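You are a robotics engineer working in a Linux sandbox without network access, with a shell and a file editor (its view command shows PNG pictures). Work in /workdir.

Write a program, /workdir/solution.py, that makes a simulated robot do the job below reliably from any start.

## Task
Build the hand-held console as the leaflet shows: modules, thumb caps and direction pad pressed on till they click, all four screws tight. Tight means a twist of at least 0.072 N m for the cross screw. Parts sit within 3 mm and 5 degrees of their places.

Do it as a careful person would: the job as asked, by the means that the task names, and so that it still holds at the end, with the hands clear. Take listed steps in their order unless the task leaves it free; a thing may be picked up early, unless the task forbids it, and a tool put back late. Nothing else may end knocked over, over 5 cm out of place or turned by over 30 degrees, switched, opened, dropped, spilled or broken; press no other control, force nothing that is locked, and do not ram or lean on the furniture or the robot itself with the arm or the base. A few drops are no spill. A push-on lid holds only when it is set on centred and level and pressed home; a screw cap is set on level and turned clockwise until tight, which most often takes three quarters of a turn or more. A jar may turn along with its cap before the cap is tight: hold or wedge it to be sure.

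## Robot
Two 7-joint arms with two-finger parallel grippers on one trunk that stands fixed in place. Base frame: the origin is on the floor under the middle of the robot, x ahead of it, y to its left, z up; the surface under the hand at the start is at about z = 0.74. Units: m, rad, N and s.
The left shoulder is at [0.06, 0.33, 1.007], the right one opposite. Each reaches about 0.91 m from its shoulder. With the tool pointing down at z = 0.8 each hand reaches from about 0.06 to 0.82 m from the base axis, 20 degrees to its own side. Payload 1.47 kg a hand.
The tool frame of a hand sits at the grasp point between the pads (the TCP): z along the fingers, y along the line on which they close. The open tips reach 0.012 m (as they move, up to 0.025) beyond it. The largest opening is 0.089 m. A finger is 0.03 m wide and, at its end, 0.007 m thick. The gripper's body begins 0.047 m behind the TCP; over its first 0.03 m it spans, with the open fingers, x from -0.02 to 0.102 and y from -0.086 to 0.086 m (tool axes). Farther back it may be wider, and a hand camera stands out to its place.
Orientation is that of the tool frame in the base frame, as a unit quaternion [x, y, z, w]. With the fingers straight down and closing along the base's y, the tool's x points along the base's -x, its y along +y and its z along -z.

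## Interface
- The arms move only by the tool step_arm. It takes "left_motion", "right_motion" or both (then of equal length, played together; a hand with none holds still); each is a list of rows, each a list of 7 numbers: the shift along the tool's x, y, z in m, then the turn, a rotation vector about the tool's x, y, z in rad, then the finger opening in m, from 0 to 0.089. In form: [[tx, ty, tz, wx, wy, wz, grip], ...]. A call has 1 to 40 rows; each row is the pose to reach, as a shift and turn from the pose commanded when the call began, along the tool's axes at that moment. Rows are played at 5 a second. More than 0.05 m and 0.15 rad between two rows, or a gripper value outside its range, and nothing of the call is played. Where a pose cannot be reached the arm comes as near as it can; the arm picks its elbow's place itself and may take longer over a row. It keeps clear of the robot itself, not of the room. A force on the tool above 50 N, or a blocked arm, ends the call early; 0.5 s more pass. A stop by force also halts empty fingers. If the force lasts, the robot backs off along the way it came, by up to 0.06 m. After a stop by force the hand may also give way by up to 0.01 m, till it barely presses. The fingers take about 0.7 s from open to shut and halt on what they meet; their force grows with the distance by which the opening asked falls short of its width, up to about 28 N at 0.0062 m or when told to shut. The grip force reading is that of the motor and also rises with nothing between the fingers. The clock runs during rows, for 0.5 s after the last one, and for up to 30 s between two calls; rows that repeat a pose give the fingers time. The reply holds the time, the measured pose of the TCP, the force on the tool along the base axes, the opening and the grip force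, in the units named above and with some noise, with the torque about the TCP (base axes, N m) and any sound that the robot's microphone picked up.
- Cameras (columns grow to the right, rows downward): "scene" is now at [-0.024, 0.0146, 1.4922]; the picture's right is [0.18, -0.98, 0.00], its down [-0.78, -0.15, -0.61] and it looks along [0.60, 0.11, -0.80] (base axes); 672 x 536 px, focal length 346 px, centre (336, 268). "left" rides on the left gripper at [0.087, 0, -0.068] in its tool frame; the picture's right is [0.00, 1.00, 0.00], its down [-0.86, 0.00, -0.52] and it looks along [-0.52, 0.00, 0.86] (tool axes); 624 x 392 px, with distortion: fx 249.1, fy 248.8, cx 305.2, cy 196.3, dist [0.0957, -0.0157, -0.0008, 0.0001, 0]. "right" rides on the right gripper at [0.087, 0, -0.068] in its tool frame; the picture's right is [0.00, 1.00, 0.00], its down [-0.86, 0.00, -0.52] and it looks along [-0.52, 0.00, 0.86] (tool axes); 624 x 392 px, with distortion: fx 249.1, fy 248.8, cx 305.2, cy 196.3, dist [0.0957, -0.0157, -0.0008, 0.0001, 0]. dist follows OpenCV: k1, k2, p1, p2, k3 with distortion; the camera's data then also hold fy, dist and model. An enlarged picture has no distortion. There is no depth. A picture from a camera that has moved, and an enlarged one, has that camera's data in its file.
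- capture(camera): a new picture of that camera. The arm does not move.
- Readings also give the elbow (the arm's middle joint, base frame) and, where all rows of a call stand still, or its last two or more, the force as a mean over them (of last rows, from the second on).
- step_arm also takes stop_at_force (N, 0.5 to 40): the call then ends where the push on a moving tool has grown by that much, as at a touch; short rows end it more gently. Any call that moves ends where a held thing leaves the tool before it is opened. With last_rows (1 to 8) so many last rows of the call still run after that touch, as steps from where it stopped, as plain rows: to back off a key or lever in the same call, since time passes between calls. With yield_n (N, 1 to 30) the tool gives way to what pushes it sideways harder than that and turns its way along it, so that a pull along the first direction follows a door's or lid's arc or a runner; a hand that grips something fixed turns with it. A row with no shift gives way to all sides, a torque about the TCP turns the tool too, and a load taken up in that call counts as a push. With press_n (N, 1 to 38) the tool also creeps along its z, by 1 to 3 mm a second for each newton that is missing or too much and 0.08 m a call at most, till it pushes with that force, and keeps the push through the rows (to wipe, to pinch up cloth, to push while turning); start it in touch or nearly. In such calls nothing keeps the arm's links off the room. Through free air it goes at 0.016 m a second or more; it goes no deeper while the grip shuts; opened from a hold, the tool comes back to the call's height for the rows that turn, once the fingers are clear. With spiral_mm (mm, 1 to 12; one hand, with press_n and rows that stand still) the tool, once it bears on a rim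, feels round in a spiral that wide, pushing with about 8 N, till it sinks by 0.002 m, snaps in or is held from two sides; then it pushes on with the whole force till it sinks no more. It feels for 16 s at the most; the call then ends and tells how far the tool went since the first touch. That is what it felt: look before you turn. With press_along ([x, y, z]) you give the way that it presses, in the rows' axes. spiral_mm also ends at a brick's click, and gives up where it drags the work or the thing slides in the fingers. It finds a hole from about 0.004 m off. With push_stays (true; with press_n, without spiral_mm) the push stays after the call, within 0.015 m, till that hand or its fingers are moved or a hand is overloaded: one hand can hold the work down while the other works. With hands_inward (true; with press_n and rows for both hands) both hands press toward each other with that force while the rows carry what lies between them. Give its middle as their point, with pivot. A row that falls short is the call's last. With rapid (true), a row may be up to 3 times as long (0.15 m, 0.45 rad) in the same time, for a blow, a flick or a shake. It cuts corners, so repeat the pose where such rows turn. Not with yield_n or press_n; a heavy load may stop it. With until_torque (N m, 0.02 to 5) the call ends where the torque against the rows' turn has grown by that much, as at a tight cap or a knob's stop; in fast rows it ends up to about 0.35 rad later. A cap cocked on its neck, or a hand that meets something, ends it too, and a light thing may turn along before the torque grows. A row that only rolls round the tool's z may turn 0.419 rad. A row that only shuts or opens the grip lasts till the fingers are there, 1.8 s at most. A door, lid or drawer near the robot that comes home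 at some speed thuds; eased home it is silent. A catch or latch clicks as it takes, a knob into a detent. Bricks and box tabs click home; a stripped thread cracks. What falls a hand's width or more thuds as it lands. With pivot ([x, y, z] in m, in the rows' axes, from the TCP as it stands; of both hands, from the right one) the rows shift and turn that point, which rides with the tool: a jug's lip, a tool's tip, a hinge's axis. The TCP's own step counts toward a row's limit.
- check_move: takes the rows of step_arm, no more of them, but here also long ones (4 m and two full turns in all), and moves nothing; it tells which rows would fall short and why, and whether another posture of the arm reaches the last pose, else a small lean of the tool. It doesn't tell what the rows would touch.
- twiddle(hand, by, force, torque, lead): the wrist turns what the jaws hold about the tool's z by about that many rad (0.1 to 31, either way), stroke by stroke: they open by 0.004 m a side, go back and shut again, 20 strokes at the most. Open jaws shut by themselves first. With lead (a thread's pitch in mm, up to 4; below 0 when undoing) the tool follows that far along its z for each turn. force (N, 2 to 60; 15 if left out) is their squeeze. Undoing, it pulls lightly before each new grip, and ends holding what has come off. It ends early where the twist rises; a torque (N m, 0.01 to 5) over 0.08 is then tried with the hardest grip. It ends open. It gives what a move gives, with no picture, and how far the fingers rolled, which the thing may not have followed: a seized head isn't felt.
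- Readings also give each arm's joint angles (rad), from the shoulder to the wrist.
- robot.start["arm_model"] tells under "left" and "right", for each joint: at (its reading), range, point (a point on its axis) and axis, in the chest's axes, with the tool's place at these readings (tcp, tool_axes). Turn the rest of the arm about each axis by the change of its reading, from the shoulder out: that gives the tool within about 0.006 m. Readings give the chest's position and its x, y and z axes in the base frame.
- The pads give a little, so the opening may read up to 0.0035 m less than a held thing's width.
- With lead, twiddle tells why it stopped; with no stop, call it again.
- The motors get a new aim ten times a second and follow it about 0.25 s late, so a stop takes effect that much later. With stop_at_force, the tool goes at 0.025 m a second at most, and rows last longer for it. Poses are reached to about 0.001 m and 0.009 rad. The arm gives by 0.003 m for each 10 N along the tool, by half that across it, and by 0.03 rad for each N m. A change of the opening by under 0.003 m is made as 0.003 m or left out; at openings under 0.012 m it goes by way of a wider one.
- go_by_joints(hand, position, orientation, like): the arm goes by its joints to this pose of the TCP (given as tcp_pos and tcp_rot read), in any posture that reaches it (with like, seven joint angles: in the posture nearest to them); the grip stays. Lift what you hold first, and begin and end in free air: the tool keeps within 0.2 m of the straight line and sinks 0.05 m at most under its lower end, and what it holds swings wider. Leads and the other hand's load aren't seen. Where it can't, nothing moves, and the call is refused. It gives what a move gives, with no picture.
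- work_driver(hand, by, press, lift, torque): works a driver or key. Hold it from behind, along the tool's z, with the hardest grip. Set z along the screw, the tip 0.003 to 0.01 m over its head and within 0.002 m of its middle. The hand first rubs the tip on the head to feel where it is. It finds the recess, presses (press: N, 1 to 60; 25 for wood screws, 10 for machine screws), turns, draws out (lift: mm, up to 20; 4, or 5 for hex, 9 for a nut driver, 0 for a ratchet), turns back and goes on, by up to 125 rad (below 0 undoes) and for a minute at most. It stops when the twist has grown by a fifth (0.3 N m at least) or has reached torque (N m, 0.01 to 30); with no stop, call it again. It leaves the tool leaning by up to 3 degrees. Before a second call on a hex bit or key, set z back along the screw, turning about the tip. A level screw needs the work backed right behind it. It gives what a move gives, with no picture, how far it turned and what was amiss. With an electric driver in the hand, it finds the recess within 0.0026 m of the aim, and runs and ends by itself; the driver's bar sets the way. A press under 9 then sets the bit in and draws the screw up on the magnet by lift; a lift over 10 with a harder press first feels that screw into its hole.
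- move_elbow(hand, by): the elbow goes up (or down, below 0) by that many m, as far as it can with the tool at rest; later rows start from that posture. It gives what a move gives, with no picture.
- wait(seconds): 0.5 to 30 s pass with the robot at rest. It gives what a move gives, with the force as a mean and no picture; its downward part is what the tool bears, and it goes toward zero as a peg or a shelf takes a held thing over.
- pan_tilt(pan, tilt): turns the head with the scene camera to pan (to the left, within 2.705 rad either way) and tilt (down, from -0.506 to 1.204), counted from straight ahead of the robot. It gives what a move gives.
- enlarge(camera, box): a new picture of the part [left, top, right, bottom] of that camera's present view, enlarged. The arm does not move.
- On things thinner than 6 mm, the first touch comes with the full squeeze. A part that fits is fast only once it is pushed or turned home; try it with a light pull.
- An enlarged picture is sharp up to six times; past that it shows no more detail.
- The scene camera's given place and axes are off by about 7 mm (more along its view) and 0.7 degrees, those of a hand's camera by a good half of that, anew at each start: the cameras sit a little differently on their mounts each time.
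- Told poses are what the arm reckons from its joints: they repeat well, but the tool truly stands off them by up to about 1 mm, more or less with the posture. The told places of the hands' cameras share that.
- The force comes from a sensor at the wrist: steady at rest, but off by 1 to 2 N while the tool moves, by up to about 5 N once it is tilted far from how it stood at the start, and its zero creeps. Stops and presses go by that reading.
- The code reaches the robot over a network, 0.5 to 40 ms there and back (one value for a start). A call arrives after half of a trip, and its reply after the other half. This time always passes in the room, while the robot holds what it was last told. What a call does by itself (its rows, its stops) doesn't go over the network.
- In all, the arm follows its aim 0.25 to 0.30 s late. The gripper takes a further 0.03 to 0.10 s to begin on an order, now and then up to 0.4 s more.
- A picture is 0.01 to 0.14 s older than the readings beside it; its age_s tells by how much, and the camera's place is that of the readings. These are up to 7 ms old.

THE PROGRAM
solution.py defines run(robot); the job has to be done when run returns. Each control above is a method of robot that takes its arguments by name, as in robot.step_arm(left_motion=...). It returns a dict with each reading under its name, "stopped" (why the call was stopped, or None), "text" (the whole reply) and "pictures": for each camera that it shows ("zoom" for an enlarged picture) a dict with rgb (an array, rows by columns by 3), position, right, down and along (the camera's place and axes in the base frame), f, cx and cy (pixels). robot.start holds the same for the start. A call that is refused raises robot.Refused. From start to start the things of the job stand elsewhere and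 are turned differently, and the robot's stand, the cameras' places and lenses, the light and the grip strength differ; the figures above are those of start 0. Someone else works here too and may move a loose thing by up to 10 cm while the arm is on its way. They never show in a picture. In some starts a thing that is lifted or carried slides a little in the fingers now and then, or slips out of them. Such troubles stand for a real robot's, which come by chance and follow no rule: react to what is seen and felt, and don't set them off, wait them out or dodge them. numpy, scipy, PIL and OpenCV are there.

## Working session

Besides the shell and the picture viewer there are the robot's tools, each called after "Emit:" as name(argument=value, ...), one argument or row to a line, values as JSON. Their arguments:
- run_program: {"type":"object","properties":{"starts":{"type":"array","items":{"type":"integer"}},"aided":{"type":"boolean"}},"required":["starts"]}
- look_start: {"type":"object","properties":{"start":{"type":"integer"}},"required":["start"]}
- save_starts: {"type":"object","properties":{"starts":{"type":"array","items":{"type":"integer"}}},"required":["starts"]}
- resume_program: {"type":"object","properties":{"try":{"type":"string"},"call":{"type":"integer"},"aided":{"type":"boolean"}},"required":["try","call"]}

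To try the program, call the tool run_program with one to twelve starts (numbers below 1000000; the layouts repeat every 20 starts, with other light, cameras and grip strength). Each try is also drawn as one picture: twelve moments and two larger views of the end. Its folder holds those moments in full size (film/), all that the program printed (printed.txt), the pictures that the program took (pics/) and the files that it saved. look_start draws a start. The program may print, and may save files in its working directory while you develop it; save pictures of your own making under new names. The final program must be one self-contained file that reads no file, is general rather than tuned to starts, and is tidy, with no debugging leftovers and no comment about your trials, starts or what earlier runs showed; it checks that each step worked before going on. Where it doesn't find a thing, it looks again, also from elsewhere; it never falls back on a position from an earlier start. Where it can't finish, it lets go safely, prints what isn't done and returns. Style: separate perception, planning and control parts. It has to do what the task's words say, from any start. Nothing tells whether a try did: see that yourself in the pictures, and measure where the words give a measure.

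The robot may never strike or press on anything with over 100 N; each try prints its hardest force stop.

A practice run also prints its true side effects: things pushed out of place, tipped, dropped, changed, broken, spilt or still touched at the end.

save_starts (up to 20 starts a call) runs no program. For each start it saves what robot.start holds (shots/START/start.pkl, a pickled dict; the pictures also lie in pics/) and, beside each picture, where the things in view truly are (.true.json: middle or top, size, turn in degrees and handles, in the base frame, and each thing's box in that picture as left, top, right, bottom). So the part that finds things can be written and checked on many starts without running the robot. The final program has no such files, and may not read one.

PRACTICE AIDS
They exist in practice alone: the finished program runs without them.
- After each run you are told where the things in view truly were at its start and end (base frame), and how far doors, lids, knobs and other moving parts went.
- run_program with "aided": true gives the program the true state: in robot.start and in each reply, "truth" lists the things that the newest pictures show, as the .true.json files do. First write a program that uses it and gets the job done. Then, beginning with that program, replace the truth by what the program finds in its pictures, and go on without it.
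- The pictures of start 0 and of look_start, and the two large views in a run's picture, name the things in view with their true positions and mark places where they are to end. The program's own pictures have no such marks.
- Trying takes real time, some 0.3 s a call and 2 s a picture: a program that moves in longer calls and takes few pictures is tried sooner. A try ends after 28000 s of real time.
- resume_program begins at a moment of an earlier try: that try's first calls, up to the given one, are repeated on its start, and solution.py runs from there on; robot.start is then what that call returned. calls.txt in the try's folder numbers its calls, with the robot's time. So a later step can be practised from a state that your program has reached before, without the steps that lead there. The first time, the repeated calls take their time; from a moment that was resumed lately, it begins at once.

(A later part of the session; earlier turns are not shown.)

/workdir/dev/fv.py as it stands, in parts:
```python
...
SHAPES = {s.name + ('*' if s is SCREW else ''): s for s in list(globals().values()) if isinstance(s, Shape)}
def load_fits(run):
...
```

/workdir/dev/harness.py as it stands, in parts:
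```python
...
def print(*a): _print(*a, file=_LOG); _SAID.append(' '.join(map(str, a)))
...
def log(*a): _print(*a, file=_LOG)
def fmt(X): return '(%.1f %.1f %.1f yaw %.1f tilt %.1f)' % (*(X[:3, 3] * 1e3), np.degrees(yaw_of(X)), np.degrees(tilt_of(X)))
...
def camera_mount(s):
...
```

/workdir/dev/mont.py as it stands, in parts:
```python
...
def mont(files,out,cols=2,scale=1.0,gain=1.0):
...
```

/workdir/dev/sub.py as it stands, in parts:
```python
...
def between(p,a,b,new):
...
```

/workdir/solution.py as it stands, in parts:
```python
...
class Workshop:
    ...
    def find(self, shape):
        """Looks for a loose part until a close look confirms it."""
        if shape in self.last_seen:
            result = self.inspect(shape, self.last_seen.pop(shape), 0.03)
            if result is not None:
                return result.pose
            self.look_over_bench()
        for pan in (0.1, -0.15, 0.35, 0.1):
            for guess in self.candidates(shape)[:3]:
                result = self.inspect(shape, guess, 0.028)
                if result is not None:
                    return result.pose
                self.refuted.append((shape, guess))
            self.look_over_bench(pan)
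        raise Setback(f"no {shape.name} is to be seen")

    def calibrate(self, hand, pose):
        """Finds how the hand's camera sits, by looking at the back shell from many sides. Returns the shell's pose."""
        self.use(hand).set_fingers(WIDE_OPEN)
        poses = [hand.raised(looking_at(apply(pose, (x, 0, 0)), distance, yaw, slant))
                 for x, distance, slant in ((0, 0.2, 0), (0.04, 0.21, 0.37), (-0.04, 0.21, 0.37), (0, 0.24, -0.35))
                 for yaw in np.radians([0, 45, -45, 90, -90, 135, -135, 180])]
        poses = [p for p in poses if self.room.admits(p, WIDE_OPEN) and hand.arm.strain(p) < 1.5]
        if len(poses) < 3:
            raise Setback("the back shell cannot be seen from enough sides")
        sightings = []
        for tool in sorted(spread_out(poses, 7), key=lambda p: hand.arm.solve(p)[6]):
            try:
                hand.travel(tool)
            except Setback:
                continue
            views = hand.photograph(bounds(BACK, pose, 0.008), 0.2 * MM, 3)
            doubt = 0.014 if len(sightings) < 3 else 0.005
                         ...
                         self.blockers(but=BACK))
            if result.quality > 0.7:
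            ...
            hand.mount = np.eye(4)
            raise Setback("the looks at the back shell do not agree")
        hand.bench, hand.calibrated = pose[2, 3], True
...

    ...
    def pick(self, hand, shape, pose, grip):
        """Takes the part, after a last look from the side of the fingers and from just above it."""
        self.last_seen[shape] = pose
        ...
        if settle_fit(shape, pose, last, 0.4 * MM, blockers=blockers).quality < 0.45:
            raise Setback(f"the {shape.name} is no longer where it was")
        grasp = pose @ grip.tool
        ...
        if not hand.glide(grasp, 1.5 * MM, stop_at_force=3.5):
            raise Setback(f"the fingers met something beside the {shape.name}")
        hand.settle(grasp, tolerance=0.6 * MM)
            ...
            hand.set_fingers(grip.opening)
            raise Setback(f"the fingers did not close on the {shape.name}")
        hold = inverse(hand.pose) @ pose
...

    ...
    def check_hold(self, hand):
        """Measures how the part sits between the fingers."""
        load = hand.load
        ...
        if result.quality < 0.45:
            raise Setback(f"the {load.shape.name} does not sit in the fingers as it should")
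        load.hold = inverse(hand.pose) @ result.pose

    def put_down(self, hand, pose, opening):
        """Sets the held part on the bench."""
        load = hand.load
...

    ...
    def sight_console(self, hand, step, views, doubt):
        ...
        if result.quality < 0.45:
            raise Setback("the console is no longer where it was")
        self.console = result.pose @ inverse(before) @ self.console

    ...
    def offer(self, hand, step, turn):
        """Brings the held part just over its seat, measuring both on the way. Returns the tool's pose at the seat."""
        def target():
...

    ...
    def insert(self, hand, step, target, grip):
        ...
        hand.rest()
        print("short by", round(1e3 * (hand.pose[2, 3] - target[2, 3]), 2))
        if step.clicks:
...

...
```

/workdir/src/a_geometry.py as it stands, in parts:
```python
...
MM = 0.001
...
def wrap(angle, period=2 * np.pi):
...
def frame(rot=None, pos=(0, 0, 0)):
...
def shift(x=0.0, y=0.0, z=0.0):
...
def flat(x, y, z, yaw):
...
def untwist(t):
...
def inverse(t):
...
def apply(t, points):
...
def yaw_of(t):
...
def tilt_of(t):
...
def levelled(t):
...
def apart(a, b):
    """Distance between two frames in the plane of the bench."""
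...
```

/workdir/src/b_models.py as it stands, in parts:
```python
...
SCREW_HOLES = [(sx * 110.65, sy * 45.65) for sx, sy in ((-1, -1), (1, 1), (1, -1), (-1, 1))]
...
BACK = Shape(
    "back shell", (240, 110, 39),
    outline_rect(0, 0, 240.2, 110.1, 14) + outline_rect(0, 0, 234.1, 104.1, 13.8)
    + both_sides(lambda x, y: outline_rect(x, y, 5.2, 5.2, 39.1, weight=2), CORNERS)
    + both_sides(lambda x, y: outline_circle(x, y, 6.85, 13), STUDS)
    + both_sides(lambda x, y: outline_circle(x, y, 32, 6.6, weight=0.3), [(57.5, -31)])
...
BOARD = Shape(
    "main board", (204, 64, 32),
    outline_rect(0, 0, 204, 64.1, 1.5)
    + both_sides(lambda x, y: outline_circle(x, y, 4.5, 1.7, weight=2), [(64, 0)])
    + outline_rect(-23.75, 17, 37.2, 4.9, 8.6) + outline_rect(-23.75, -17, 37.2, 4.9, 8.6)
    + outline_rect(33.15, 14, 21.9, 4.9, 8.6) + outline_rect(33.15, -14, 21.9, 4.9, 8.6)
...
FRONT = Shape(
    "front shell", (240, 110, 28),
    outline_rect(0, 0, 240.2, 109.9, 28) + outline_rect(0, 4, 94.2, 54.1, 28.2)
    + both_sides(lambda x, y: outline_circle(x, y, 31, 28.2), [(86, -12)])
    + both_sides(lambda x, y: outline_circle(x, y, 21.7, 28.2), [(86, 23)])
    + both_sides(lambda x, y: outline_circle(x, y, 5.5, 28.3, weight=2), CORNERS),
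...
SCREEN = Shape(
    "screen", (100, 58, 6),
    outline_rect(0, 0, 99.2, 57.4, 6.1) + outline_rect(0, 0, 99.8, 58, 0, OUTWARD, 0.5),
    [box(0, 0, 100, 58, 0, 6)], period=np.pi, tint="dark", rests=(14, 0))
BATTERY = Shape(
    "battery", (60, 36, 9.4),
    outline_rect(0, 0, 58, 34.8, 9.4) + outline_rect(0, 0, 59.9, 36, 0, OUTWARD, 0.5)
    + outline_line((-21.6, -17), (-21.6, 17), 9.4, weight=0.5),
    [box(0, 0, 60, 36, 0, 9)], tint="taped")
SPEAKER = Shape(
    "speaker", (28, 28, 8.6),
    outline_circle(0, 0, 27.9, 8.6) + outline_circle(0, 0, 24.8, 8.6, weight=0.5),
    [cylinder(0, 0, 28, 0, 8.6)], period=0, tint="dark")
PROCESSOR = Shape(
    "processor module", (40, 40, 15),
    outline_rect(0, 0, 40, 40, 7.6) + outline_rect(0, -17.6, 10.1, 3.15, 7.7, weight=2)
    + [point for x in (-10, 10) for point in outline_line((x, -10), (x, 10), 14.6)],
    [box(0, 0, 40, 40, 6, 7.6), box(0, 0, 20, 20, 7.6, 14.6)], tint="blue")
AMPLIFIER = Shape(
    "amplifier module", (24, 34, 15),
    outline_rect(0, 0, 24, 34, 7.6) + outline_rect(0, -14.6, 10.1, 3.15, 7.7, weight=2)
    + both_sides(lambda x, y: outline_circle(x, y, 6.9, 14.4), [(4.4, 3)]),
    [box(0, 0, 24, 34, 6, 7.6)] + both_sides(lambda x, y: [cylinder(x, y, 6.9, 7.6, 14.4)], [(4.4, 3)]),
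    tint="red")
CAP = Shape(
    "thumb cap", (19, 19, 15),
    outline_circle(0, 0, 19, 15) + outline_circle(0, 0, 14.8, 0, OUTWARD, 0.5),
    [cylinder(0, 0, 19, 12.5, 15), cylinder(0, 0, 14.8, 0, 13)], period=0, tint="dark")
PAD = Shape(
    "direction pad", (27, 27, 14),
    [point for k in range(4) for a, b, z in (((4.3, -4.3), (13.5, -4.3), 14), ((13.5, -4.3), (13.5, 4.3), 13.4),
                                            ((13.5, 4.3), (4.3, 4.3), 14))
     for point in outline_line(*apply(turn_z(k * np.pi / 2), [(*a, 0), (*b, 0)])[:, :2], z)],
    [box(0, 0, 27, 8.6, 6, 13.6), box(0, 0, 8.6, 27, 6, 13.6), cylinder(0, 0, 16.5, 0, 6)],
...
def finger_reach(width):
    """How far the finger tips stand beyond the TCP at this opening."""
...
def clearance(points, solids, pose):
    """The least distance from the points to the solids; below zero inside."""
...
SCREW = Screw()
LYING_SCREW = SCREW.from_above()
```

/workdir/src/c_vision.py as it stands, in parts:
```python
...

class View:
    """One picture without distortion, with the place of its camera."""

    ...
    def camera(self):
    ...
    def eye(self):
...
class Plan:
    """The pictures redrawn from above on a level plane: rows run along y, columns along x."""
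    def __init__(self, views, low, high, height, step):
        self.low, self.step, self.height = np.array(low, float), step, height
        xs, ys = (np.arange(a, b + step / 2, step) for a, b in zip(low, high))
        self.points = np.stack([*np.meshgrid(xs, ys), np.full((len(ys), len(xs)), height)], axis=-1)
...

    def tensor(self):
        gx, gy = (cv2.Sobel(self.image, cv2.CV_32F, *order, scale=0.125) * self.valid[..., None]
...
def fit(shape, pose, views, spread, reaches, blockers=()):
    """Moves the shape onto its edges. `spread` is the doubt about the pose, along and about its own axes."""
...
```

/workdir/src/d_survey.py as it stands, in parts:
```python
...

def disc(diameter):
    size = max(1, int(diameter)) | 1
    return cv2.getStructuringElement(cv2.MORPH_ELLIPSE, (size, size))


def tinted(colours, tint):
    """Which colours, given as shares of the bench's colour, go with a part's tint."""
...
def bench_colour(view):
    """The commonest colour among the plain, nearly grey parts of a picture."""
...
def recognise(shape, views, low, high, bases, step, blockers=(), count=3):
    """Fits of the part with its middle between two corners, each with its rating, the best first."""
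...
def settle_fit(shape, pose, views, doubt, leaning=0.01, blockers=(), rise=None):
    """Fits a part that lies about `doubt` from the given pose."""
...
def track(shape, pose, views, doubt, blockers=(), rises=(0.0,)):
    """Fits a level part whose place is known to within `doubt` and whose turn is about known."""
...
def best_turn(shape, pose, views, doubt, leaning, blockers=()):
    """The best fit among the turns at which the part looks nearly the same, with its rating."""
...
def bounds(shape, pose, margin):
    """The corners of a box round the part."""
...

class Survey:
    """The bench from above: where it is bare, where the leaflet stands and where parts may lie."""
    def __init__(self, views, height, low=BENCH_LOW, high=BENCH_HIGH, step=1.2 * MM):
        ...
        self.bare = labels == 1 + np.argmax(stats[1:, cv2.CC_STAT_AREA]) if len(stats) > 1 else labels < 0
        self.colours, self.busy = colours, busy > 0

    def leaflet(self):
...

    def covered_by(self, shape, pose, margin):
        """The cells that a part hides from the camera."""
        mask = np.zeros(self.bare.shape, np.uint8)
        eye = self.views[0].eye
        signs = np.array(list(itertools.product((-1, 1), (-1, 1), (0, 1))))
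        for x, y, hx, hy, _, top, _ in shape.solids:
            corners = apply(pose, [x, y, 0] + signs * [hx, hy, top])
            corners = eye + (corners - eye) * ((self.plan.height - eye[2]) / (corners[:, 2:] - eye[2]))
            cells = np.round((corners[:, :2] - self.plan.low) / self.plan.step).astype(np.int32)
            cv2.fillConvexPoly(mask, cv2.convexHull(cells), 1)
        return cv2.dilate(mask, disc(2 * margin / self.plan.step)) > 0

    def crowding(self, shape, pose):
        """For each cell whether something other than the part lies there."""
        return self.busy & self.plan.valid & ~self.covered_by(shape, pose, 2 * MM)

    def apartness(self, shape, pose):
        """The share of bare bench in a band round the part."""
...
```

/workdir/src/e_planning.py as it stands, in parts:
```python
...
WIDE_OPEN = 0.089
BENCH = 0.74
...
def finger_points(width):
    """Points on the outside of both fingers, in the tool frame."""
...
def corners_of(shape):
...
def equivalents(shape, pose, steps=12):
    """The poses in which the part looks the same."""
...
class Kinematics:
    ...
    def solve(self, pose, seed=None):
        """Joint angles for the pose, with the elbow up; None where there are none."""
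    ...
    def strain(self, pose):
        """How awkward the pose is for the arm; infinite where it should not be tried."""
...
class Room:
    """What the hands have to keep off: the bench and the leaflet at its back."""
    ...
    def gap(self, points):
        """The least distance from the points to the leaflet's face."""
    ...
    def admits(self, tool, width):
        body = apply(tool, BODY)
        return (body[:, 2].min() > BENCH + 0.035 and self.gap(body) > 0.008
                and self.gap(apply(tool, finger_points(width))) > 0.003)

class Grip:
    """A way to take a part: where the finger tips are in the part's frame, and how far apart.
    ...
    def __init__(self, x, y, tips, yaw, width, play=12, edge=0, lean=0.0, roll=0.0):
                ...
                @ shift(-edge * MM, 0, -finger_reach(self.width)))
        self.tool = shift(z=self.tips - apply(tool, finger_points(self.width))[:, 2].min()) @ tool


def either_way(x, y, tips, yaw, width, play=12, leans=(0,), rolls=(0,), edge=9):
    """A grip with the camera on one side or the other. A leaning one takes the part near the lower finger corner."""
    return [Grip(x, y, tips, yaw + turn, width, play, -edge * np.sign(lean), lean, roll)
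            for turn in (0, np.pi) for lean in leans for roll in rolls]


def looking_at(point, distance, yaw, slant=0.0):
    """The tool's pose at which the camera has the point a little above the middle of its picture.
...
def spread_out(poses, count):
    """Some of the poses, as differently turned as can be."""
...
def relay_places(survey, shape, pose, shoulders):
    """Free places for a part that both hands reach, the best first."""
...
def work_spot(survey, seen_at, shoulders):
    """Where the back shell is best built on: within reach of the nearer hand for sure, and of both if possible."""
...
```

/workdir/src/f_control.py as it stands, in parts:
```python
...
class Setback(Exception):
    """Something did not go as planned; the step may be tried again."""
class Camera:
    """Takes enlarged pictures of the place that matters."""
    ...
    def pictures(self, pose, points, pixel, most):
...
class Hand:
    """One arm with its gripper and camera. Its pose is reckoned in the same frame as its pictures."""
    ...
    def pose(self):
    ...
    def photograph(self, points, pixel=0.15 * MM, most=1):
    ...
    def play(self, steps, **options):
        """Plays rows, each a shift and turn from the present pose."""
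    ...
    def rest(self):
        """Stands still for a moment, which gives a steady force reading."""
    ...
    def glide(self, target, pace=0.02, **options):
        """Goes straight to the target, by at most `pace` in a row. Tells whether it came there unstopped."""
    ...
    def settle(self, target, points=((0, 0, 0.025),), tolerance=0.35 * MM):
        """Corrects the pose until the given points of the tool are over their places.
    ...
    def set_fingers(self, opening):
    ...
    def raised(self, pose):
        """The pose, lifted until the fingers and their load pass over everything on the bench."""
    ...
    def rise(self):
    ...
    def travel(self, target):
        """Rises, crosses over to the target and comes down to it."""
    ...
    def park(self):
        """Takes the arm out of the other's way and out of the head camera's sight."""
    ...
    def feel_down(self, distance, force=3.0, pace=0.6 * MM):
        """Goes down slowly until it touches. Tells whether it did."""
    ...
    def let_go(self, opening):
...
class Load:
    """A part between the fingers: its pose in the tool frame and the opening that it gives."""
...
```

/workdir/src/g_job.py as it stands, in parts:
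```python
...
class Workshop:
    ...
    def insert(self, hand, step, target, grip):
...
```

```bash
cd /workdir && python3 - <<'E'
import sys; sys.path.insert(0,'dev'); from sub import *
between('d_','    def covered_by(self','    def apartness','''    def covered_by(self, shape, pose, margin):
        return self.plan.covered_by(shape, pose, margin)

''')
sub('c_','''        self.low, self.step, self.height = np.array(low, float), step, height
''','''        self.low, self.step, self.height, self.eye = np.array(low, float), step, height, views[0].eye
''')
sub('c_','''    def tensor(self):''','''    def covered_by(self, shape, pose, margin):
        """The cells that a part hides from the camera."""
        mask = np.zeros(self.valid.shape, np.uint8)
        square = np.array(list(itertools.product((-1, 1), (-1, 1))))
        ring = np.array([(np.cos(a), np.sin(a)) for a in np.arange(16) * np.pi / 8])
        for x, y, hx, hy, bottom, top, is_round in shape.solids:
            rim = (ring if is_round else square) * [hx, hy] + [x, y]
            corners = apply(pose, [(*point, z) for point in rim for z in (0, top)])
            corners = self.eye + (corners - self.eye) * ((self.height - self.eye[2]) / (corners[:, 2:] - self.eye[2]))
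            cells = np.round((corners[:, :2] - self.low) / self.step).astype(np.int32)
            cv2.fillConvexPoly(mask, cv2.convexHull(cells), 1)
        return cv2.dilate(mask, disc(2 * margin / self.step)) > 0

    def tensor(self):''')
between('d_','def disc(diameter)','def tinted','')
sub('c_','class View:','''def disc(diameter):
    size = max(1, int(diameter)) | 1
    return cv2.getStructuringElement(cv2.MORPH_ELLIPSE, (size, size))


class View:''')
sub('d_','class Survey:','''class Clutter:
    """What lies round a part, from close pictures: sharp edges and colours that are not its own."""

    def __init__(self, views, shape, pose, height):
        reach = shape.radius + 0.03
        self.plan = plan = Plan(views, pose[:2, 3] - reach, pose[:2, 3] + reach, height + 0.004, 0.5 * MM)
        detail = np.linalg.norm(plan.image - cv2.GaussianBlur(plan.image, (0, 0), 1.5), axis=2)
        colours = plan.image / np.median([bench_colour(view) for view in views], axis=0)
        seen = cv2.erode(plan.valid.astype(np.uint8), disc(9)) > 0
        busy = (detail > max(5.0, 4.5 * np.median(detail[seen]))) | (colours.max(axis=2) > 1.3 * colours.min(axis=2))
        busy &= seen & ~plan.covered_by(shape, pose, 2.5 * MM)
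        self.busy = cv2.morphologyEx(busy.astype(np.uint8), cv2.MORPH_CLOSE, disc(9))

    def share(self, points):
        return float(self.busy[self.plan.cells(points)].mean())


class Survey:''')
sub('d_','self.colours, self.busy = colours, busy > 0','self.colours = colours')
E
cat > dev/x8.py <<'E'
exec(open('/workdir/dev/fv.py').read().split("if __name__")[0])
ims=[]
for run in sys.argv[1:]:
  F,views=load_fits(run)
  for e in F:
    if e[0]=='recognise' and SHAPES[e[1]].radius<.07:
        V=views(e);c=Clutter(V,SHAPES[e[1]],e[2],.739);im=np.clip(c.plan.image,0,255).astype(np.uint8);im[c.busy>0,0]=255
        ims.append(cv2.resize(im,(240,240)))
mont(ims,'/workdir/pics/m.png',6,1)
E
python3 dev/x8.py 014 016 011 013
```

```text
(no output)
```

View /workdir/pics/m.png

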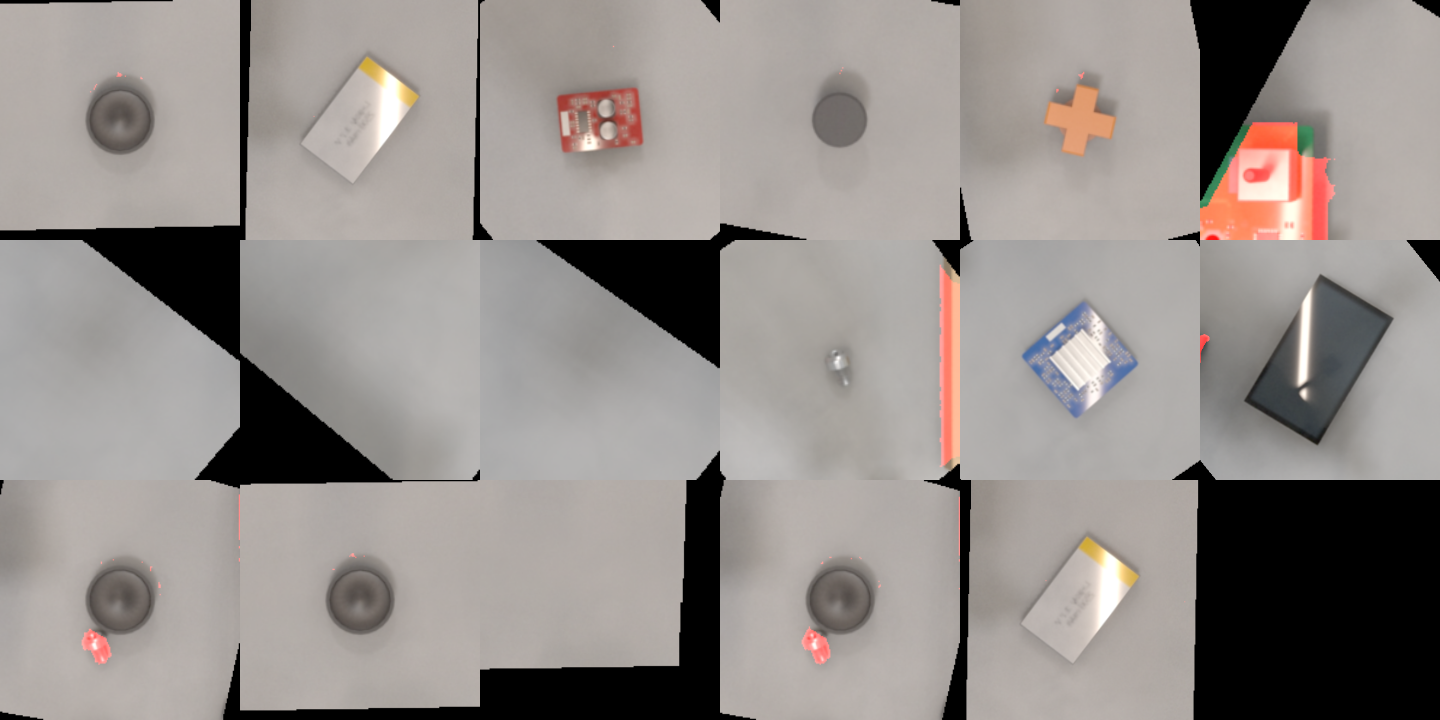

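```bash
cd /workdir && cp src/g_job.py dev/g_job_old.txt && python3 - <<'E'
import sys; sys.path.insert(0,'dev'); from sub import *
sub('e_','''        return (body[:, 2].min() > BENCH + 0.035 and self.gap(body) > 0.008
                and self.gap(apply(tool, finger_points(width))) > 0.003)''','''        return (body[:, 2].min() > BENCH + 0.035 and self.gap(body) > 0.008
                and self.gap(apply(tool, finger_points(width))) > 0.003)''')
sub('e_','''        self.tool = shift(z=self.tips - apply(tool, finger_points(self.width))[:, 2].min()) @ tool
''','''        self.tool = shift(z=self.tips - apply(tool, finger_points(self.width))[:, 2].min()) @ tool

    def footprint(self):
        """Points of the part's frame that the fingers sweep, with a margin."""
        ys = np.linspace(self.width / 2, self.opening / 2 + 0.0095, 12)
        return apply(self.tool, [(x, side * y, finger_reach(self.width))
                                 for x in np.linspace(-0.017, 0.017, 24) for y in ys for side in (-1, 1)])
''')
open('src/e_planning.py','a').write('''
# ======================================================================== planning: the steps of the leaflet

QUARTER = np.pi / 2
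LEANS = (0, 0.3, -0.3, 0.6, -0.6)


class Step:
    """One part and its seat in the console.

    `guide` is the fitted part that the seat belongs to, `entry` the height over the seat at which the part
    first meets it, and `clicks` whether it has to be pressed home.
    """

    def __init__(self, shape, seat, guide, grips, entry, clicks=False):
        self.shape, self.seat, self.guide, self.grips = shape, shift(*np.array(seat) * MM), guide, grips
        self.entry, self.clicks = entry * MM, clicks


def two_ways(shape, tips, along_y, along_x, **slants):
    return either_way(0, 0, tips, 0, along_y, **slants) + either_way(0, 0, tips, QUARTER, along_x, **slants)


INNER_STEPS = [
    *(Step(SPEAKER, (x, -31, 3), BACK, [Grip(0, 0, 3.8, 0, 28)], 4) for x in (-57.5, 57.5)),
    Step(BATTERY, (0, 7, 3), BACK, two_ways(BATTERY, 3.8, 36, 60), 4),
    Step(BOARD, (0, 4, 13), BACK, either_way(86, -16, 15, QUARTER, 28.6), 7),
    Step(AMPLIFIER, (33.15, 4, 15.6), BOARD, either_way(-6, 0, 2.5, 0, 34), 6, True),
    Step(PROCESSOR, (-23.75, 4, 15.6), BOARD, either_way(0, 0, 2.5, 0, 40), 6, True),
    Step(SCREEN, (0, 4, 33), BOARD, either_way(0, 0, 1, 0, 58), 5),
    Step(FRONT, (0, 0, 14), BACK, either_way(0, -39, 21.5, 0, 32, 16), 26),
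]
SCREW_STEPS = [Step(SCREW, (x, y, 43.5), FRONT, [Grip(0, 0, 1, 0, 9, 10, edge=-12)], 8) for x, y in SCREW_HOLES]
OUTER_STEPS = [
    Step(PAD, (-86, -12, 35), FRONT, [Grip(0, 0, 9, 0, 27)], 7, True),
    *(Step(CAP, (x, 23, 35), FRONT, [Grip(0, 0, 10.5, 0, 19)], 10, True) for x in (-86, 86)),
]
LOOSE_GRIPS = {
    BACK: either_way(0, -53.5, 4.5, 0, 3, 20) + either_way(0, 53.5, 4.5, 0, 3, 14),
    SPEAKER: [Grip(0, 0, 1.5, 0, 28, edge=-9 * np.sign(lean), lean=lean) for lean in LEANS],
    BATTERY: two_ways(BATTERY, 1.5, 36, 60, leans=LEANS),
    BOARD: [grip for yaw in (QUARTER, QUARTER - 0.7, QUARTER + 0.7)
            for grip in either_way(86, -16, 15, yaw, 28.6, leans=LEANS, edge=4)],
    AMPLIFIER: two_ways(AMPLIFIER, 1.5, 34, 24, leans=LEANS),
    PROCESSOR: two_ways(PROCESSOR, 1.5, 40, 40, leans=LEANS),
    SCREEN: either_way(0, 0, 1, 0, 58, leans=LEANS, edge=13),
    FRONT: either_way(0, -39, 12, 0, 32, 16, leans=LEANS) + either_way(0, 43, 12, 0, 24, 16, leans=LEANS),
    PAD: [Grip(0, 0, 6, 0, 27, edge=-9 * np.sign(lean), lean=lean) for lean in LEANS],
    CAP: [Grip(0, 0, 6, 0, 19, edge=-9 * np.sign(lean), lean=lean) for lean in LEANS],
    LYING_SCREW: [Grip(0, 0, 1, 0, 9, 10, edge=-12 * np.sign(lean), lean=lean, roll=roll)
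                  for lean in LEANS for roll in (0, 0.2, -0.2)],
}


class Console:
    """Where the console stands and what has been fitted so far."""

    def __init__(self):
        self.pose = None
        self.fitted = []

    def blockers(self, but=None):
        return [(shape.solids, self.pose @ seat) for shape, seat in self.fitted if shape is not but]

    def pose_of(self, part):
        return self.pose @ next(seat for shape, seat in self.fitted if shape is part)

    def correct(self, part, seen_at):
        self.pose = seen_at @ inverse(self.pose_of(part)) @ self.pose


class Way:
    """A way to move a part: by which hand and grip, from which of its like poses, to where and at what cost."""

    def __init__(self, cost=np.inf, hand=None, grip=None, start=None, goal=None):
        self.cost, self.hand, self.grip, self.start, self.goal = cost, hand, grip, start, goal


def cheapest(ways):
    return min(ways, key=lambda way: way.cost, default=Way())


class Planner:
    """Chooses hands, grips and places to look from."""

    def __init__(self, hands, room, console):
        self.hands, self.room, self.console = hands, room, console
        self.failed_grasps = []

    def viewpoint(self, point, distance, hands):
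        """A hand and a pose from which its camera looks down on the point."""
        ways = []
        for hand in hands:
            outward = np.arctan2(*(point - hand.arm.shoulder)[1::-1])
            far = 3 * np.linalg.norm(point - hand.arm.shoulder) + 0.2 * hand.parked
            for turn, slant in itertools.product((0, -0.7, 0.7, -1.5, 1.5, 3), (0, -0.3, 0.3, -0.6)):
                pose = hand.raised(looking_at(point, distance, outward + turn, slant))
                if self.room.admits(pose, WIDE_OPEN):
                    ways.append(Way(hand.arm.strain(pose) + far + 2 * abs(slant) + 0.05 * abs(turn), hand, goal=pose))
                    if ways[-1].cost < far + 0.25:
                        break
        return cheapest(ways)

    def calibration_poses(self, hand, pose):
        """Poses from which the hand's camera sees a shell from many sides."""
        poses = [hand.raised(looking_at(apply(pose, (x, 0, 0)), distance, yaw, slant))
                 for x, distance, slant in ((0, 0.2, 0), (0.04, 0.21, 0.37), (-0.04, 0.21, 0.37), (0, 0.24, -0.35))
                 for yaw in np.radians([0, 45, -45, 90, -90, 135, -135, 180])]
        poses = [p for p in poses if self.room.admits(p, WIDE_OPEN) and hand.arm.strain(p) < 1.5]
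        return sorted(spread_out(poses, 7), key=lambda p: hand.arm.solve(p)[6]) if poses else []

    def first_within_reach(self, hand, poses):
        """The first of the poses that the hand can take over the things on the bench, or else the last."""
        poses = [hand.raised(pose) for pose in poses]
        return next((p for p in poses if self.room.admits(p, hand.opening) and hand.arm.strain(p) < 3), poses[-1])

    def tool_cost(self, hand, tool, grip):
        if not self.room.admits(tool, grip.opening):
            return np.inf
        cost = hand.arm.strain(tool)
        return cost if np.isinf(cost) else max(cost, hand.arm.strain(shift(z=0.07) @ tool))

    def pick_cost(self, hand, pose, grip, clutter):
        tool = pose @ grip.tool
        cost = self.tool_cost(hand, tool, grip) + 2 * grip.slant
        if clutter is not None and pose[2, 3] + grip.tips < BENCH + 0.02:
            cost += 200 * max(0.0, clutter.share(apply(pose, grip.footprint())) - 0.004)
        alike = [apart(tool, failed) < 0.015 and abs(tool[:3, 1] @ failed[:3, 1]) > 0.9 for failed in self.failed_grasps]
        return cost + 2 * sum(alike)

    def seat_cost(self, hand, seat, grip):
        fingers = apply(seat @ grip.tool, finger_points(grip.width + 6 * MM))
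        room = min(clearance(fingers + [0, 0, 1.5 * MM], *blocker) for blocker in self.console.blockers())
        return self.tool_cost(hand, seat @ grip.tool, grip) + 1000 * max(0.0, 2 * MM - room)

    def bench_cost(self, hand, place, grip):
        return self.tool_cost(hand, place @ grip.tool, grip)

    def choose(self, found, goals, grips, cost_there, hands=None):
        """The cheapest way from where the part lies to one of the goals, which come with a cost each."""
        ways = []
        for hand, grip in itertools.product(hands or self.hands, grips):
            here = cheapest(Way(self.pick_cost(hand, pose, grip, found.clutter), start=pose)
                            for pose in equivalents(found.shape, found.pose))
            if here.cost < cheapest(ways).cost:
                there = cheapest(Way(cost + cost_there(hand, goal, grip), goal=goal) for cost, goal in goals)
                ways.append(Way(here.cost + there.cost + 0.1 * hand.parked, hand, grip, here.start, there.goal))
        return cheapest(ways)

    def to_seat(self, step, found):
        seats = [(0, seat) for seat in equivalents(step.shape, self.console.pose @ step.seat)]
        return self.choose(found, seats, step.grips, self.seat_cost)

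    def to_relay(self, step, found, survey):
        """The way to a free place on the bench from which the part is easily fitted."""
        places = relay_places(survey, found.shape, found.pose, [hand.arm.shoulder for hand in self.hands])[:8]
        goals = [(cost + self.to_seat(step, Found(found.shape, place)).cost, turned)
                 for cost, place in places[:1 if found.shape.period == 0 else None] for turned in [place]]
        if found.shape.period == 0 and goals:
            goals = [(goals[0][0], place) for place in equivalents(found.shape, goals[0][1])]
        return self.choose(found, [goal for goal in goals if np.isfinite(goal[0])], LOOSE_GRIPS[found.shape],
                           self.bench_cost)

''')
sub('d_','class Survey:','''class Found:
    """A loose part where it was seen, with what lies round it."""

    def __init__(self, shape, pose, clutter=None):
        self.shape, self.pose, self.clutter = shape, pose, clutter


class Survey:''')
E
cat > src/g_job.py <<'E'

# ======================================================================== the job: looking

class Lookout:
    """Moves the cameras to where they are needed, and keeps what they have shown."""

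    def __init__(self, robot, hands, room, console, planner):
        self.robot, self.hands, self.room, self.console, self.planner = robot, hands, room, console, planner
        self.head = Camera(robot, "scene", robot.start["pictures"]["scene"])
        self.survey = None
        self.taken, self.refuted, self.last_seen = [], [], {}

    def use(self, hand):
        for other in self.hands:
            if other is not hand:
                other.park()
        return hand

    def look_over_bench(self, pan=0.1):
        for hand in self.hands:
            hand.park()
        self.robot.pan_tilt(pan=pan, tilt=0.88)
        camera = View(self.robot.capture(camera="scene")["pictures"]["scene"]).camera
        area = np.array([(x, y, BENCH) for x in (0.2, 0.94) for y in (-0.5, 0.7)])
        self.survey = Survey([View(picture) for picture in self.head.pictures(camera, area, 0.7 * MM, 8)], BENCH)
        self.taken = []
        foot = self.survey.leaflet()
        if foot is not None:
            self.room.foot = shift(-0.008) @ foot

    def candidates(self, shape):
        survey = self.survey
        points = survey.plan.points
        allowed = (points[..., 0] < self.room.foot[0, 3]) & (points[..., 1] < 0.6) & (points[..., 1] > -0.5)
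        if self.console.pose is not None and shape is not BACK:
            allowed &= ~survey.covered_by(BACK, self.console.pose, 0)
        for place in [place for kind, place in self.taken if kind is shape]:
            allowed &= ~survey.covered_by(shape, place, 8 * MM)
        rated = [(rating - 0.3 * sum(kind is shape and apart(pose, place) < 0.012 for kind, place in self.refuted), pose)
                 for rating, pose in survey.candidates(shape, allowed)]
        return [pose for rating, pose in sorted(rated, key=lambda entry: -entry[0]) if rating > 0]

    def inspect(self, shape, guess, doubt, hands=None):
        """Looks closely for the part near a guessed pose. Returns None where it is not there."""
        way = self.planner.viewpoint(guess[:3, 3], max(0.19, 1.9 * (shape.radius + doubt)), hands or self.hands)
        if np.isinf(way.cost):
            return None
        hand = self.use(way.hand)
        hand.opening = WIDE_OPEN
        hand.travel(way.goal)
        if hand.width < WIDE_OPEN - 0.005:
            hand.set_fingers(WIDE_OPEN)
        step = float(np.clip(shape.radius / 60, 0.35 * MM, 1.5 * MM))
        around = guess[:3, 3] + (shape.radius + doubt) * np.array([(1, 1, 0), (1, -1, 0), (-1, 1, 0), (-1, -1, 0)])
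        wide = hand.photograph(around, step / 2, 2)
        blockers = self.console.blockers(but=shape)
        bases = hand.bench + (shape.rests if hand.calibrated else np.linspace(-0.008, 0.008, 4))
        rated = recognise(shape, wide, guess[:2, 3] - doubt, guess[:2, 3] + doubt, bases, step, blockers)
        if not rated or rated[0][0] < 0.3:
            return None
        pose = rated[0][1].pose
        views = hand.photograph(bounds(shape, pose, 0.004), 0.15 * MM, 3)
        rating, result = best_turn(shape, pose, views, step, 0.25 if shape is BOARD else 0.01, blockers)
        return Found(shape, result.pose, Clutter(wide, shape, result.pose, hand.bench)) if rating > 0.55 else None

    def find(self, shape):
        """Looks for a loose part until a close look confirms it."""
        if shape in self.last_seen:
            found = self.inspect(shape, self.last_seen.pop(shape), 0.03)
            if found is not None:
                return found
            self.look_over_bench()
        for pan in (0.1, -0.15, 0.35, 0.1):
            for guess in self.candidates(shape)[:3]:
                found = self.inspect(shape, guess, 0.028)
                if found is not None:
                    return found
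                self.refuted.append((shape, guess))
            self.look_over_bench(pan)
        raise Setback(f"no {shape.name} is to be seen")

    def calibrate(self, hand, pose):
        """Finds how the hand's camera sits, by looking at the back shell from many sides. Returns the shell's pose."""
        self.use(hand).set_fingers(WIDE_OPEN)
        poses = self.planner.calibration_poses(hand, pose)
        if len(poses) < 3:
            raise Setback("the back shell cannot be seen from enough sides")
        sightings = []
        for tool in poses:
            try:
                hand.travel(tool)
            except Setback:
                continue
            views = hand.photograph(bounds(BACK, pose, 0.008), 0.2 * MM, 3)
            doubt = 0.014 if len(sightings) < 3 else 0.005
            result = track(BACK, pose, views, doubt, rises=np.arange(0.001 - doubt, doubt, 0.004))
            result = fit(BACK, result.pose, views, [0.005] * 3 + [0.02] * 3, np.array([1.5, 1, 0.6, 0.4]) * MM)
            if result.quality > 0.7:
                sightings.append((views[0].told, hand.mount, result))
                hand.mount, pose, misses = camera_mount(sightings)
        if len(sightings) < min(5, len(poses)) or np.median(misses) > 1.2 * MM:
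            hand.mount = np.eye(4)
            raise Setback("the looks at the back shell do not agree")
        hand.bench, hand.calibrated = pose[2, 3], True
        return pose

    def sight_loose(self, hand, shape, pose):
        """Measures a part that lies within a few millimetres of the pose. Returns its pose and the pictures."""
        views = hand.photograph(bounds(shape, pose, 0.008), most=2)
        blockers = self.console.blockers(but=shape)
        if tilt_of(pose) > 0.06:
            result = settle_fit(shape, pose, views, 0.003, 0.06, blockers)
        else:
            result = track(shape, levelled(pose), views, 0.006, blockers)
        if result.quality < 0.5:
            raise Setback(f"the {shape.name} is no longer where it was")
        return result.pose, views

    def sight_again(self, hand, shape, pose, earlier):
        """Sharpens a part's pose by a second look from another place."""
        views = hand.photograph(bounds(shape, pose, 0.003), most=2)
        blockers = self.console.blockers(but=shape)
        pose = settle_fit(shape, pose, earlier + views, 1 * MM, 0.02, blockers).pose
        if settle_fit(shape, pose, views, 0.6 * MM, blockers=blockers).quality < 0.4:
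            raise Setback(f"the {shape.name} is no longer where it was")
        return pose

    def sight_load(self, hand):
        """Measures how the part sits between the fingers."""
        load = hand.load
        views = hand.photograph(bounds(load.shape, hand.pose @ load.hold, 0.005), most=3)
        swing = 1e-4 if load.shape.period == 0 else 0.05
        result = fit(load.shape, hand.pose @ load.hold, views, [0.002, 0.002, 0.4 * MM, 0.03, 0.03, swing],
                     np.array([2.5, 1.5, 0.8, 0.5, 0.3]) * MM)
        if result.quality < 0.45:
            raise Setback(f"the {load.shape.name} does not sit in the fingers as it should")
        load.hold = inverse(hand.pose) @ result.pose

    def photograph_seat(self, hand, step):
        seat = self.console.pose @ step.seat
        reach = max(0.05, step.shape.radius + 0.015)
        points = bounds(step.guide, self.console.pose_of(step.guide), 0.003)
        views = hand.photograph(seat[:3, 3] + np.clip(points - seat[:3, 3], -reach, reach), most=3)
        if hand.load is not None:
            for view in views:
                view.covers.append((hand.load.shape.solids, hand.pose @ hand.load.hold))
        return views

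    def sight_console(self, guide, views, doubt):
        """Corrects the console's pose by one of its parts."""
        before, blockers = self.console.pose_of(guide), self.console.blockers(but=guide)
        if doubt > 1.5 * MM:
            result = track(guide, levelled(before), views, doubt, blockers)
        else:
            result = settle_fit(guide, before, views, doubt, 0.004, blockers)
        if result.quality < 0.45:
            raise Setback("the console is no longer where it was")
        self.console.correct(guide, result.pose)

    def sight_seated(self, hand, step, seat):
        """Measures, from two places, how far the part is from its seat."""
        tool, views = hand.pose, []
        hand.opening = WIDE_OPEN
        for backs in ((0,), (0.07, 0.04, 0.02, -0.03)):
            hand.travel(self.planner.first_within_reach(hand, [shift(z=0.015) @ tool @ shift(-back) for back in backs]))
            views += hand.photograph(bounds(step.shape, self.console.pose @ seat, 0.03), most=2)
        blockers = self.console.blockers()
        result = settle_fit(step.shape, self.console.pose @ seat, views, 2 * MM, 0.05, blockers)
        guide = settle_fit(step.guide, self.console.pose_of(step.guide), views, 1.5 * MM, 0.004,
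                           self.console.blockers(but=step.guide) + [(step.shape.solids, result.pose)])
        self.console.correct(step.guide, guide.pose)
        miss = untwist(inverse(self.console.pose @ seat) @ result.pose)
        print("seated", step.shape.name, miss * 1e3, round(result.quality, 2), round(guide.quality, 2))
        return miss


# ======================================================================== the job: handling

class Workshop:
    """Builds the console, step by step."""

    def __init__(self, robot):
        self.robot = robot
        room = Room()
        self.hands = [Hand(robot, side, room) for side in ("left", "right")]
        self.console = Console()
        self.planner = Planner(self.hands, room, self.console)
        self.lookout = Lookout(robot, self.hands, room, self.console, self.planner)

    def pick(self, shape, way):
        """Takes the part, after a last look from the side of the fingers and from just above it."""
        hand, grip, lookout = way.hand, way.grip, self.lookout
        lookout.last_seen[shape] = way.start
        lookout.use(hand).rise()
        hand.opening = grip.opening
        lift = shift(z=max(0.0, shape.size[2] - grip.tips) + 0.012)
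        hand.travel(self.planner.first_within_reach(
            hand, [lift @ way.start @ grip.tool @ shift(-back, 0, -0.02) for back in (0.05, 0.025, 0)]))
        if abs(hand.width - grip.opening) > 3 * MM:
            hand.set_fingers(grip.opening)
        pose, views = lookout.sight_loose(hand, shape, way.start)
        hand.travel(lift @ pose @ grip.tool)
        pose = lookout.sight_again(hand, shape, pose, views)
        grasp = pose @ grip.tool
        self.planner.failed_grasps.append(grasp)
        hand.settle(lift @ grasp, tolerance=0.5 * MM)
        if not hand.glide(grasp, 1.5 * MM, stop_at_force=3.5):
            raise Setback(f"the fingers met something beside the {shape.name}")
        hand.settle(grasp, tolerance=0.7 * MM)
        hand.set_fingers(grip.width - 8 * MM)
        if not -3.6 * MM < hand.width - grip.width < 2 * MM:
            hand.set_fingers(grip.opening)
            raise Setback(f"the fingers did not close on the {shape.name}")
        self.planner.failed_grasps.pop()
        hold = inverse(hand.pose) @ pose
        hold[1, 3] = inverse(grip.tool)[1, 3]
        hand.load = Load(shape, hold, hand.width)
        lookout.taken.append((shape, pose))
        hand.glide(shift(z=0.006) @ hand.pose, 2 * MM)
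        hand.rise()

    def put_down(self, hand, pose, opening):
        """Sets the held part on the bench."""
        load = hand.load
        pose = flat(*pose[:2, 3], hand.bench, yaw_of(pose))
        hand.travel(hand.raised(pose @ inverse(load.hold)))
        self.lookout.sight_load(hand)
        hand.travel(shift(z=0.005) @ pose @ inverse(load.hold))
        hand.feel_down(0.008)
        self.lookout.last_seen[load.shape] = hand.pose @ load.hold
        hand.let_go(opening)
        hand.rise()

    def offer(self, hand, step, seat):
        """Brings the held part just over its seat, measuring both on the way. Returns the tool's pose at the seat."""
        def target():
            return self.console.pose @ seat @ inverse(hand.load.hold)
        lookout = self.lookout
        ways = [(0, 0.1), (0, -0.1), (0, 0.06), (0, -0.06)] if step.shape is FRONT else [(-0.06, 0), (-0.04, 0), (-0.02, 0)]
        hand.travel(self.planner.first_within_reach(
            hand, [shift(z=step.entry + 0.03) @ target() @ shift(*way) for way in ways + [(0, 0)]]))
        lookout.sight_load(hand)
        views = lookout.photograph_seat(hand, step)
        lookout.sight_console(step.guide, views, 0.006)
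        hand.travel(shift(z=step.entry + 0.005) @ target())
        lookout.sight_load(hand)
        lookout.sight_console(step.guide, views + lookout.photograph_seat(hand, step), 0.8 * MM)
        corners = apply(hand.load.hold, corners_of(step.shape)[::2] * 0.7)
        hand.settle(shift(z=step.entry + 0.002) @ target(), corners)
        return target()

    def insert(self, hand, step, target, grip):
        hand.rest()
        spare = 0.004 if step.shape is FRONT else -0.0015
        hand.feel_down(hand.pose[2, 3] - target[2, 3] - spare)
        hand.rest()
        print("short by", round(1e3 * (hand.pose[2, 3] - target[2, 3]), 2))
        if step.clicks:
            for force in (10, 20, 30):
                hand.play([np.zeros(6)] * 8, press_n=force)
                print("short by", round(1e3 * (hand.pose[2, 3] - target[2, 3]), 2))
                if "click" in hand.text:
                    break
        hand.let_go(grip.width + 7 * MM)
        hand.glide(shift(z=0.012) @ hand.pose, 3 * MM)
        hand.rise()

    def fetch(self, step):
        """Takes up the step's part so that it can be fitted, by way of a place on the bench if need be."""
        for last in (False, False, True):
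            found = self.lookout.find(step.shape)
            way = self.planner.to_seat(step, found)
            if way.cost > 4 and not last:
                self.lookout.look_over_bench()
                relay = self.planner.to_relay(step, found, self.lookout.survey)
                if relay.cost + 1 < way.cost:
                    self.pick(step.shape, relay)
                    self.put_down(relay.hand, relay.goal, relay.grip.opening)
                    continue
            if np.isinf(way.cost):
                raise Setback(f"no hand can bring the {step.shape.name} to its place")
            self.pick(step.shape, way)
            return way

    def install(self, step):
        way = self.fetch(step)
        seat = step.seat @ levelled(frame((inverse(self.console.pose) @ way.goal)[:3, :3]))
        target = self.offer(way.hand, step, seat)
        self.insert(way.hand, step, target, way.grip)
        self.lookout.sight_seated(way.hand, step, seat)
        self.console.fitted.append((step.shape, step.seat))
        self.lookout.last_seen.pop(step.shape)

    def set_up(self):
        lookout = self.lookout
        lookout.look_over_bench()
        seen_at = lookout.candidates(BACK)[0]
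        found = lookout.find(BACK)
        left, right = self.hands
        found.pose = lookout.calibrate(left, found.pose)
        spot = work_spot(lookout.survey, seen_at, [hand.arm.shoulder for hand in self.hands])
        if not np.allclose(spot, levelled(seen_at)):
            spot = flat(*(spot[:3, 3] + found.pose[:3, 3] - seen_at[:3, 3]),
                        yaw_of(found.pose) + wrap(yaw_of(spot) - yaw_of(seen_at)))
            way = self.planner.choose(found, [(0, spot)], LOOSE_GRIPS[BACK], self.planner.bench_cost, [left])
            self.pick(BACK, way)
            self.put_down(left, spot, way.grip.opening)
            found = lookout.find(BACK)
        self.console.pose = lookout.calibrate(right, found.pose)
        self.console.fitted = [(BACK, np.eye(4))]


def run(robot):
    shop = Workshop(robot)
    shop.set_up()
    for step in INNER_STEPS + OUTER_STEPS:
        shop.install(step)
E
python3 - <<'E'
import sys; sys.path.insert(0,'/workdir/dev'); from sub import *
between('dev/harness.py','def _wrap(name):','_depth = [0]','''_T0 = time.time()
def _show(x): return x.name if isinstance(x, Shape) else x.side if isinstance(x, Hand) else x.shape.name if isinstance(x, (Step, Found)) else fmt(x) if getattr(x, 'shape', 0) == (4, 4) else ('way %.2f %s' % (x.cost, x.hand.side if x.hand else '') + (' w%.0f slant %.2f' % (x.grip.width * 1e3, x.grip.slant) if x.grip else '') + (' to ' + fmt(x.goal) if x.goal is not None else '')) if isinstance(x, Way) else ''
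def _wrap(C, name):
    f = getattr(C, name)
    def g(s, *a, **k):
        if C is not Planner: log('>', name, *map(_show, a), '[%.0fs]' % (time.time() - _T0))
        r = f(s, *a, **k)
        if C is Planner and getattr(a[1], 'clutter', 0) is not None: log('>', name, _show(r))
        return r
    setattr(C, name, g)
for _C in (Workshop, Lookout):
    for _n in [n for n in vars(_C) if n[0] != '_' and n not in ('use', 'photograph_seat') and not n.startswith('sight') and callable(getattr(_C, n))]: _wrap(_C, _n)
_wrap(Planner, 'to_seat'); _wrap(Planner, 'to_relay')
''')
E
./mk m1
```

```text
(no output)
```

Emit:
run_program(
  starts=[0],
)

```text
start 0: the program ran to its end; ended at 652 s after 582 calls; force stops 0; side effects: none; picture: runs/017_start0/film.png
truly, at the start (base frame, m): beige back shell middle [0.573, 0.107, 0.76], turned -92.0 degrees; silver flat battery middle [0.385, -0.046, 0.745], turned 127.0 degrees; green main board middle [0.687, 0.122, 0.77], turned -90.0 degrees; black screen middle [0.632, 0.345, 0.757], turned -59.0 degrees; teal front shell middle [0.445, 0.411, 0.754], turned -63.0 degrees; round speaker middle [0.665, -0.201, 0.744], turned 134.0 degrees; round speaker middle [0.461, -0.31, 0.744], turned 36.0 degrees; blue processor module middle [0.424, 0.12, 0.747], turned -41.0 degrees; red amplifier module middle [0.542, -0.322, 0.747], turned -96.0 degrees; black thumb cap middle [0.591, -0.218, 0.748], turned -160.0 degrees; black thumb cap middle [0.413, -0.238, 0.748], turned -40.0 degrees; orange direction pad middle [0.518, -0.083, 0.747], turned 12.0 degrees; cross screw middle [0.656, -0.18, 0.744], turned 110.0 degrees; cross screw middle [0.765, -0.036, 0.744], turned -73.0 degrees; cross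 screw middle [0.606, -0.064, 0.744], turned 72.0 degrees; screw block middle [0.654, -0.085, 0.747], turned -90.0 degrees
truly, at the end (base frame, m): beige back shell middle [0.584, 0.111, 0.76], turned -93.0 degrees; silver flat battery middle [0.592, 0.111, 0.748], turned -93.0 degrees; green main board middle [0.588, 0.111, 0.769], turned -93.0 degrees; black screen middle [0.588, 0.111, 0.777], turned -92.0 degrees; teal front shell middle [0.584, 0.111, 0.769], turned -93.0 degrees; round speaker middle [0.556, 0.17, 0.747], turned -168.0 degrees; round speaker middle [0.55, 0.054, 0.747], turned 33.0 degrees; blue processor module middle [0.589, 0.135, 0.764], turned -93.0 degrees; red amplifier module middle [0.587, 0.078, 0.767], turned -93.0 degrees; black thumb cap middle [0.603, 0.024, 0.785], turned -133.0 degrees; black thumb cap middle [0.611, 0.196, 0.785], turned 18.0 degrees; orange direction pad middle [0.576, 0.198, 0.782], turned 88.0 degrees; cross screw middle [0.656, -0.18, 0.744], turned 110.0 degrees; cross screw middle [0.606, -0.064, 0.744], turned 72.0 degrees; screw block middle [0.654, -0.085, 0.747], turned -90.0 degrees; board trestle middle [0.687, 0.122, 0.747], turned -90.0 degrees
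short by -0.05
seated speaker [ 0.3  -0.04  0.43  3.13 -0.15  2.79] 0.76 0.65
short by 1.2
seated speaker [ 0.33 -0.74 -0.    5.62 -0.41 -0.17] 0.94 0.82
short by -0.06
seated battery [  0.43  -0.06   1.55 -35.29   1.07  -2.75] 0.89 0.85
short by -0.44
seated main board [-0.3   0.35 -0.05  1.51  0.15 -0.95] 0.86 0.92
short by 6.05
short by 5.35
short by 3.75
short by 1.95
seated amplifier module [ -0.56  -0.34   2.54  -7.66 -46.55 -19.26] 0.28 0.28
short by 6.29
short by 4.39
short by 0.79
short by 0.29
seated processor module [-0.6  -0.78  1.   -6.48 48.31  4.2 ] 0.5 0.29
short by 2.15
seated screen [ 0.06 -0.31  0.63 -4.19 49.62  5.63] 0.88 0.79
short by 4.55
seated front shell [  0.23  -0.02   1.84   1.75 -15.9    2.01] 0.91 0.0
short by 0.69
short by 0.39
short by -1.21
short by -1.51
seated direction pad [-1.8  -0.31  0.8   7.97 13.32 -5.07] 0.37 0.83
short by 2.92
short by 1.42
short by -2.88
short by -3.08
seated thumb cap [ 0.05 -0.62  0.54  5.31  1.15  2.87] 0.71 0.83
short by 1.04
short by -0.16
short by -4.56
short by -4.56
seated thumb cap [ 0.38  1.19  0.04 -0.74 -0.32  1.18] 0.77 0.83
```

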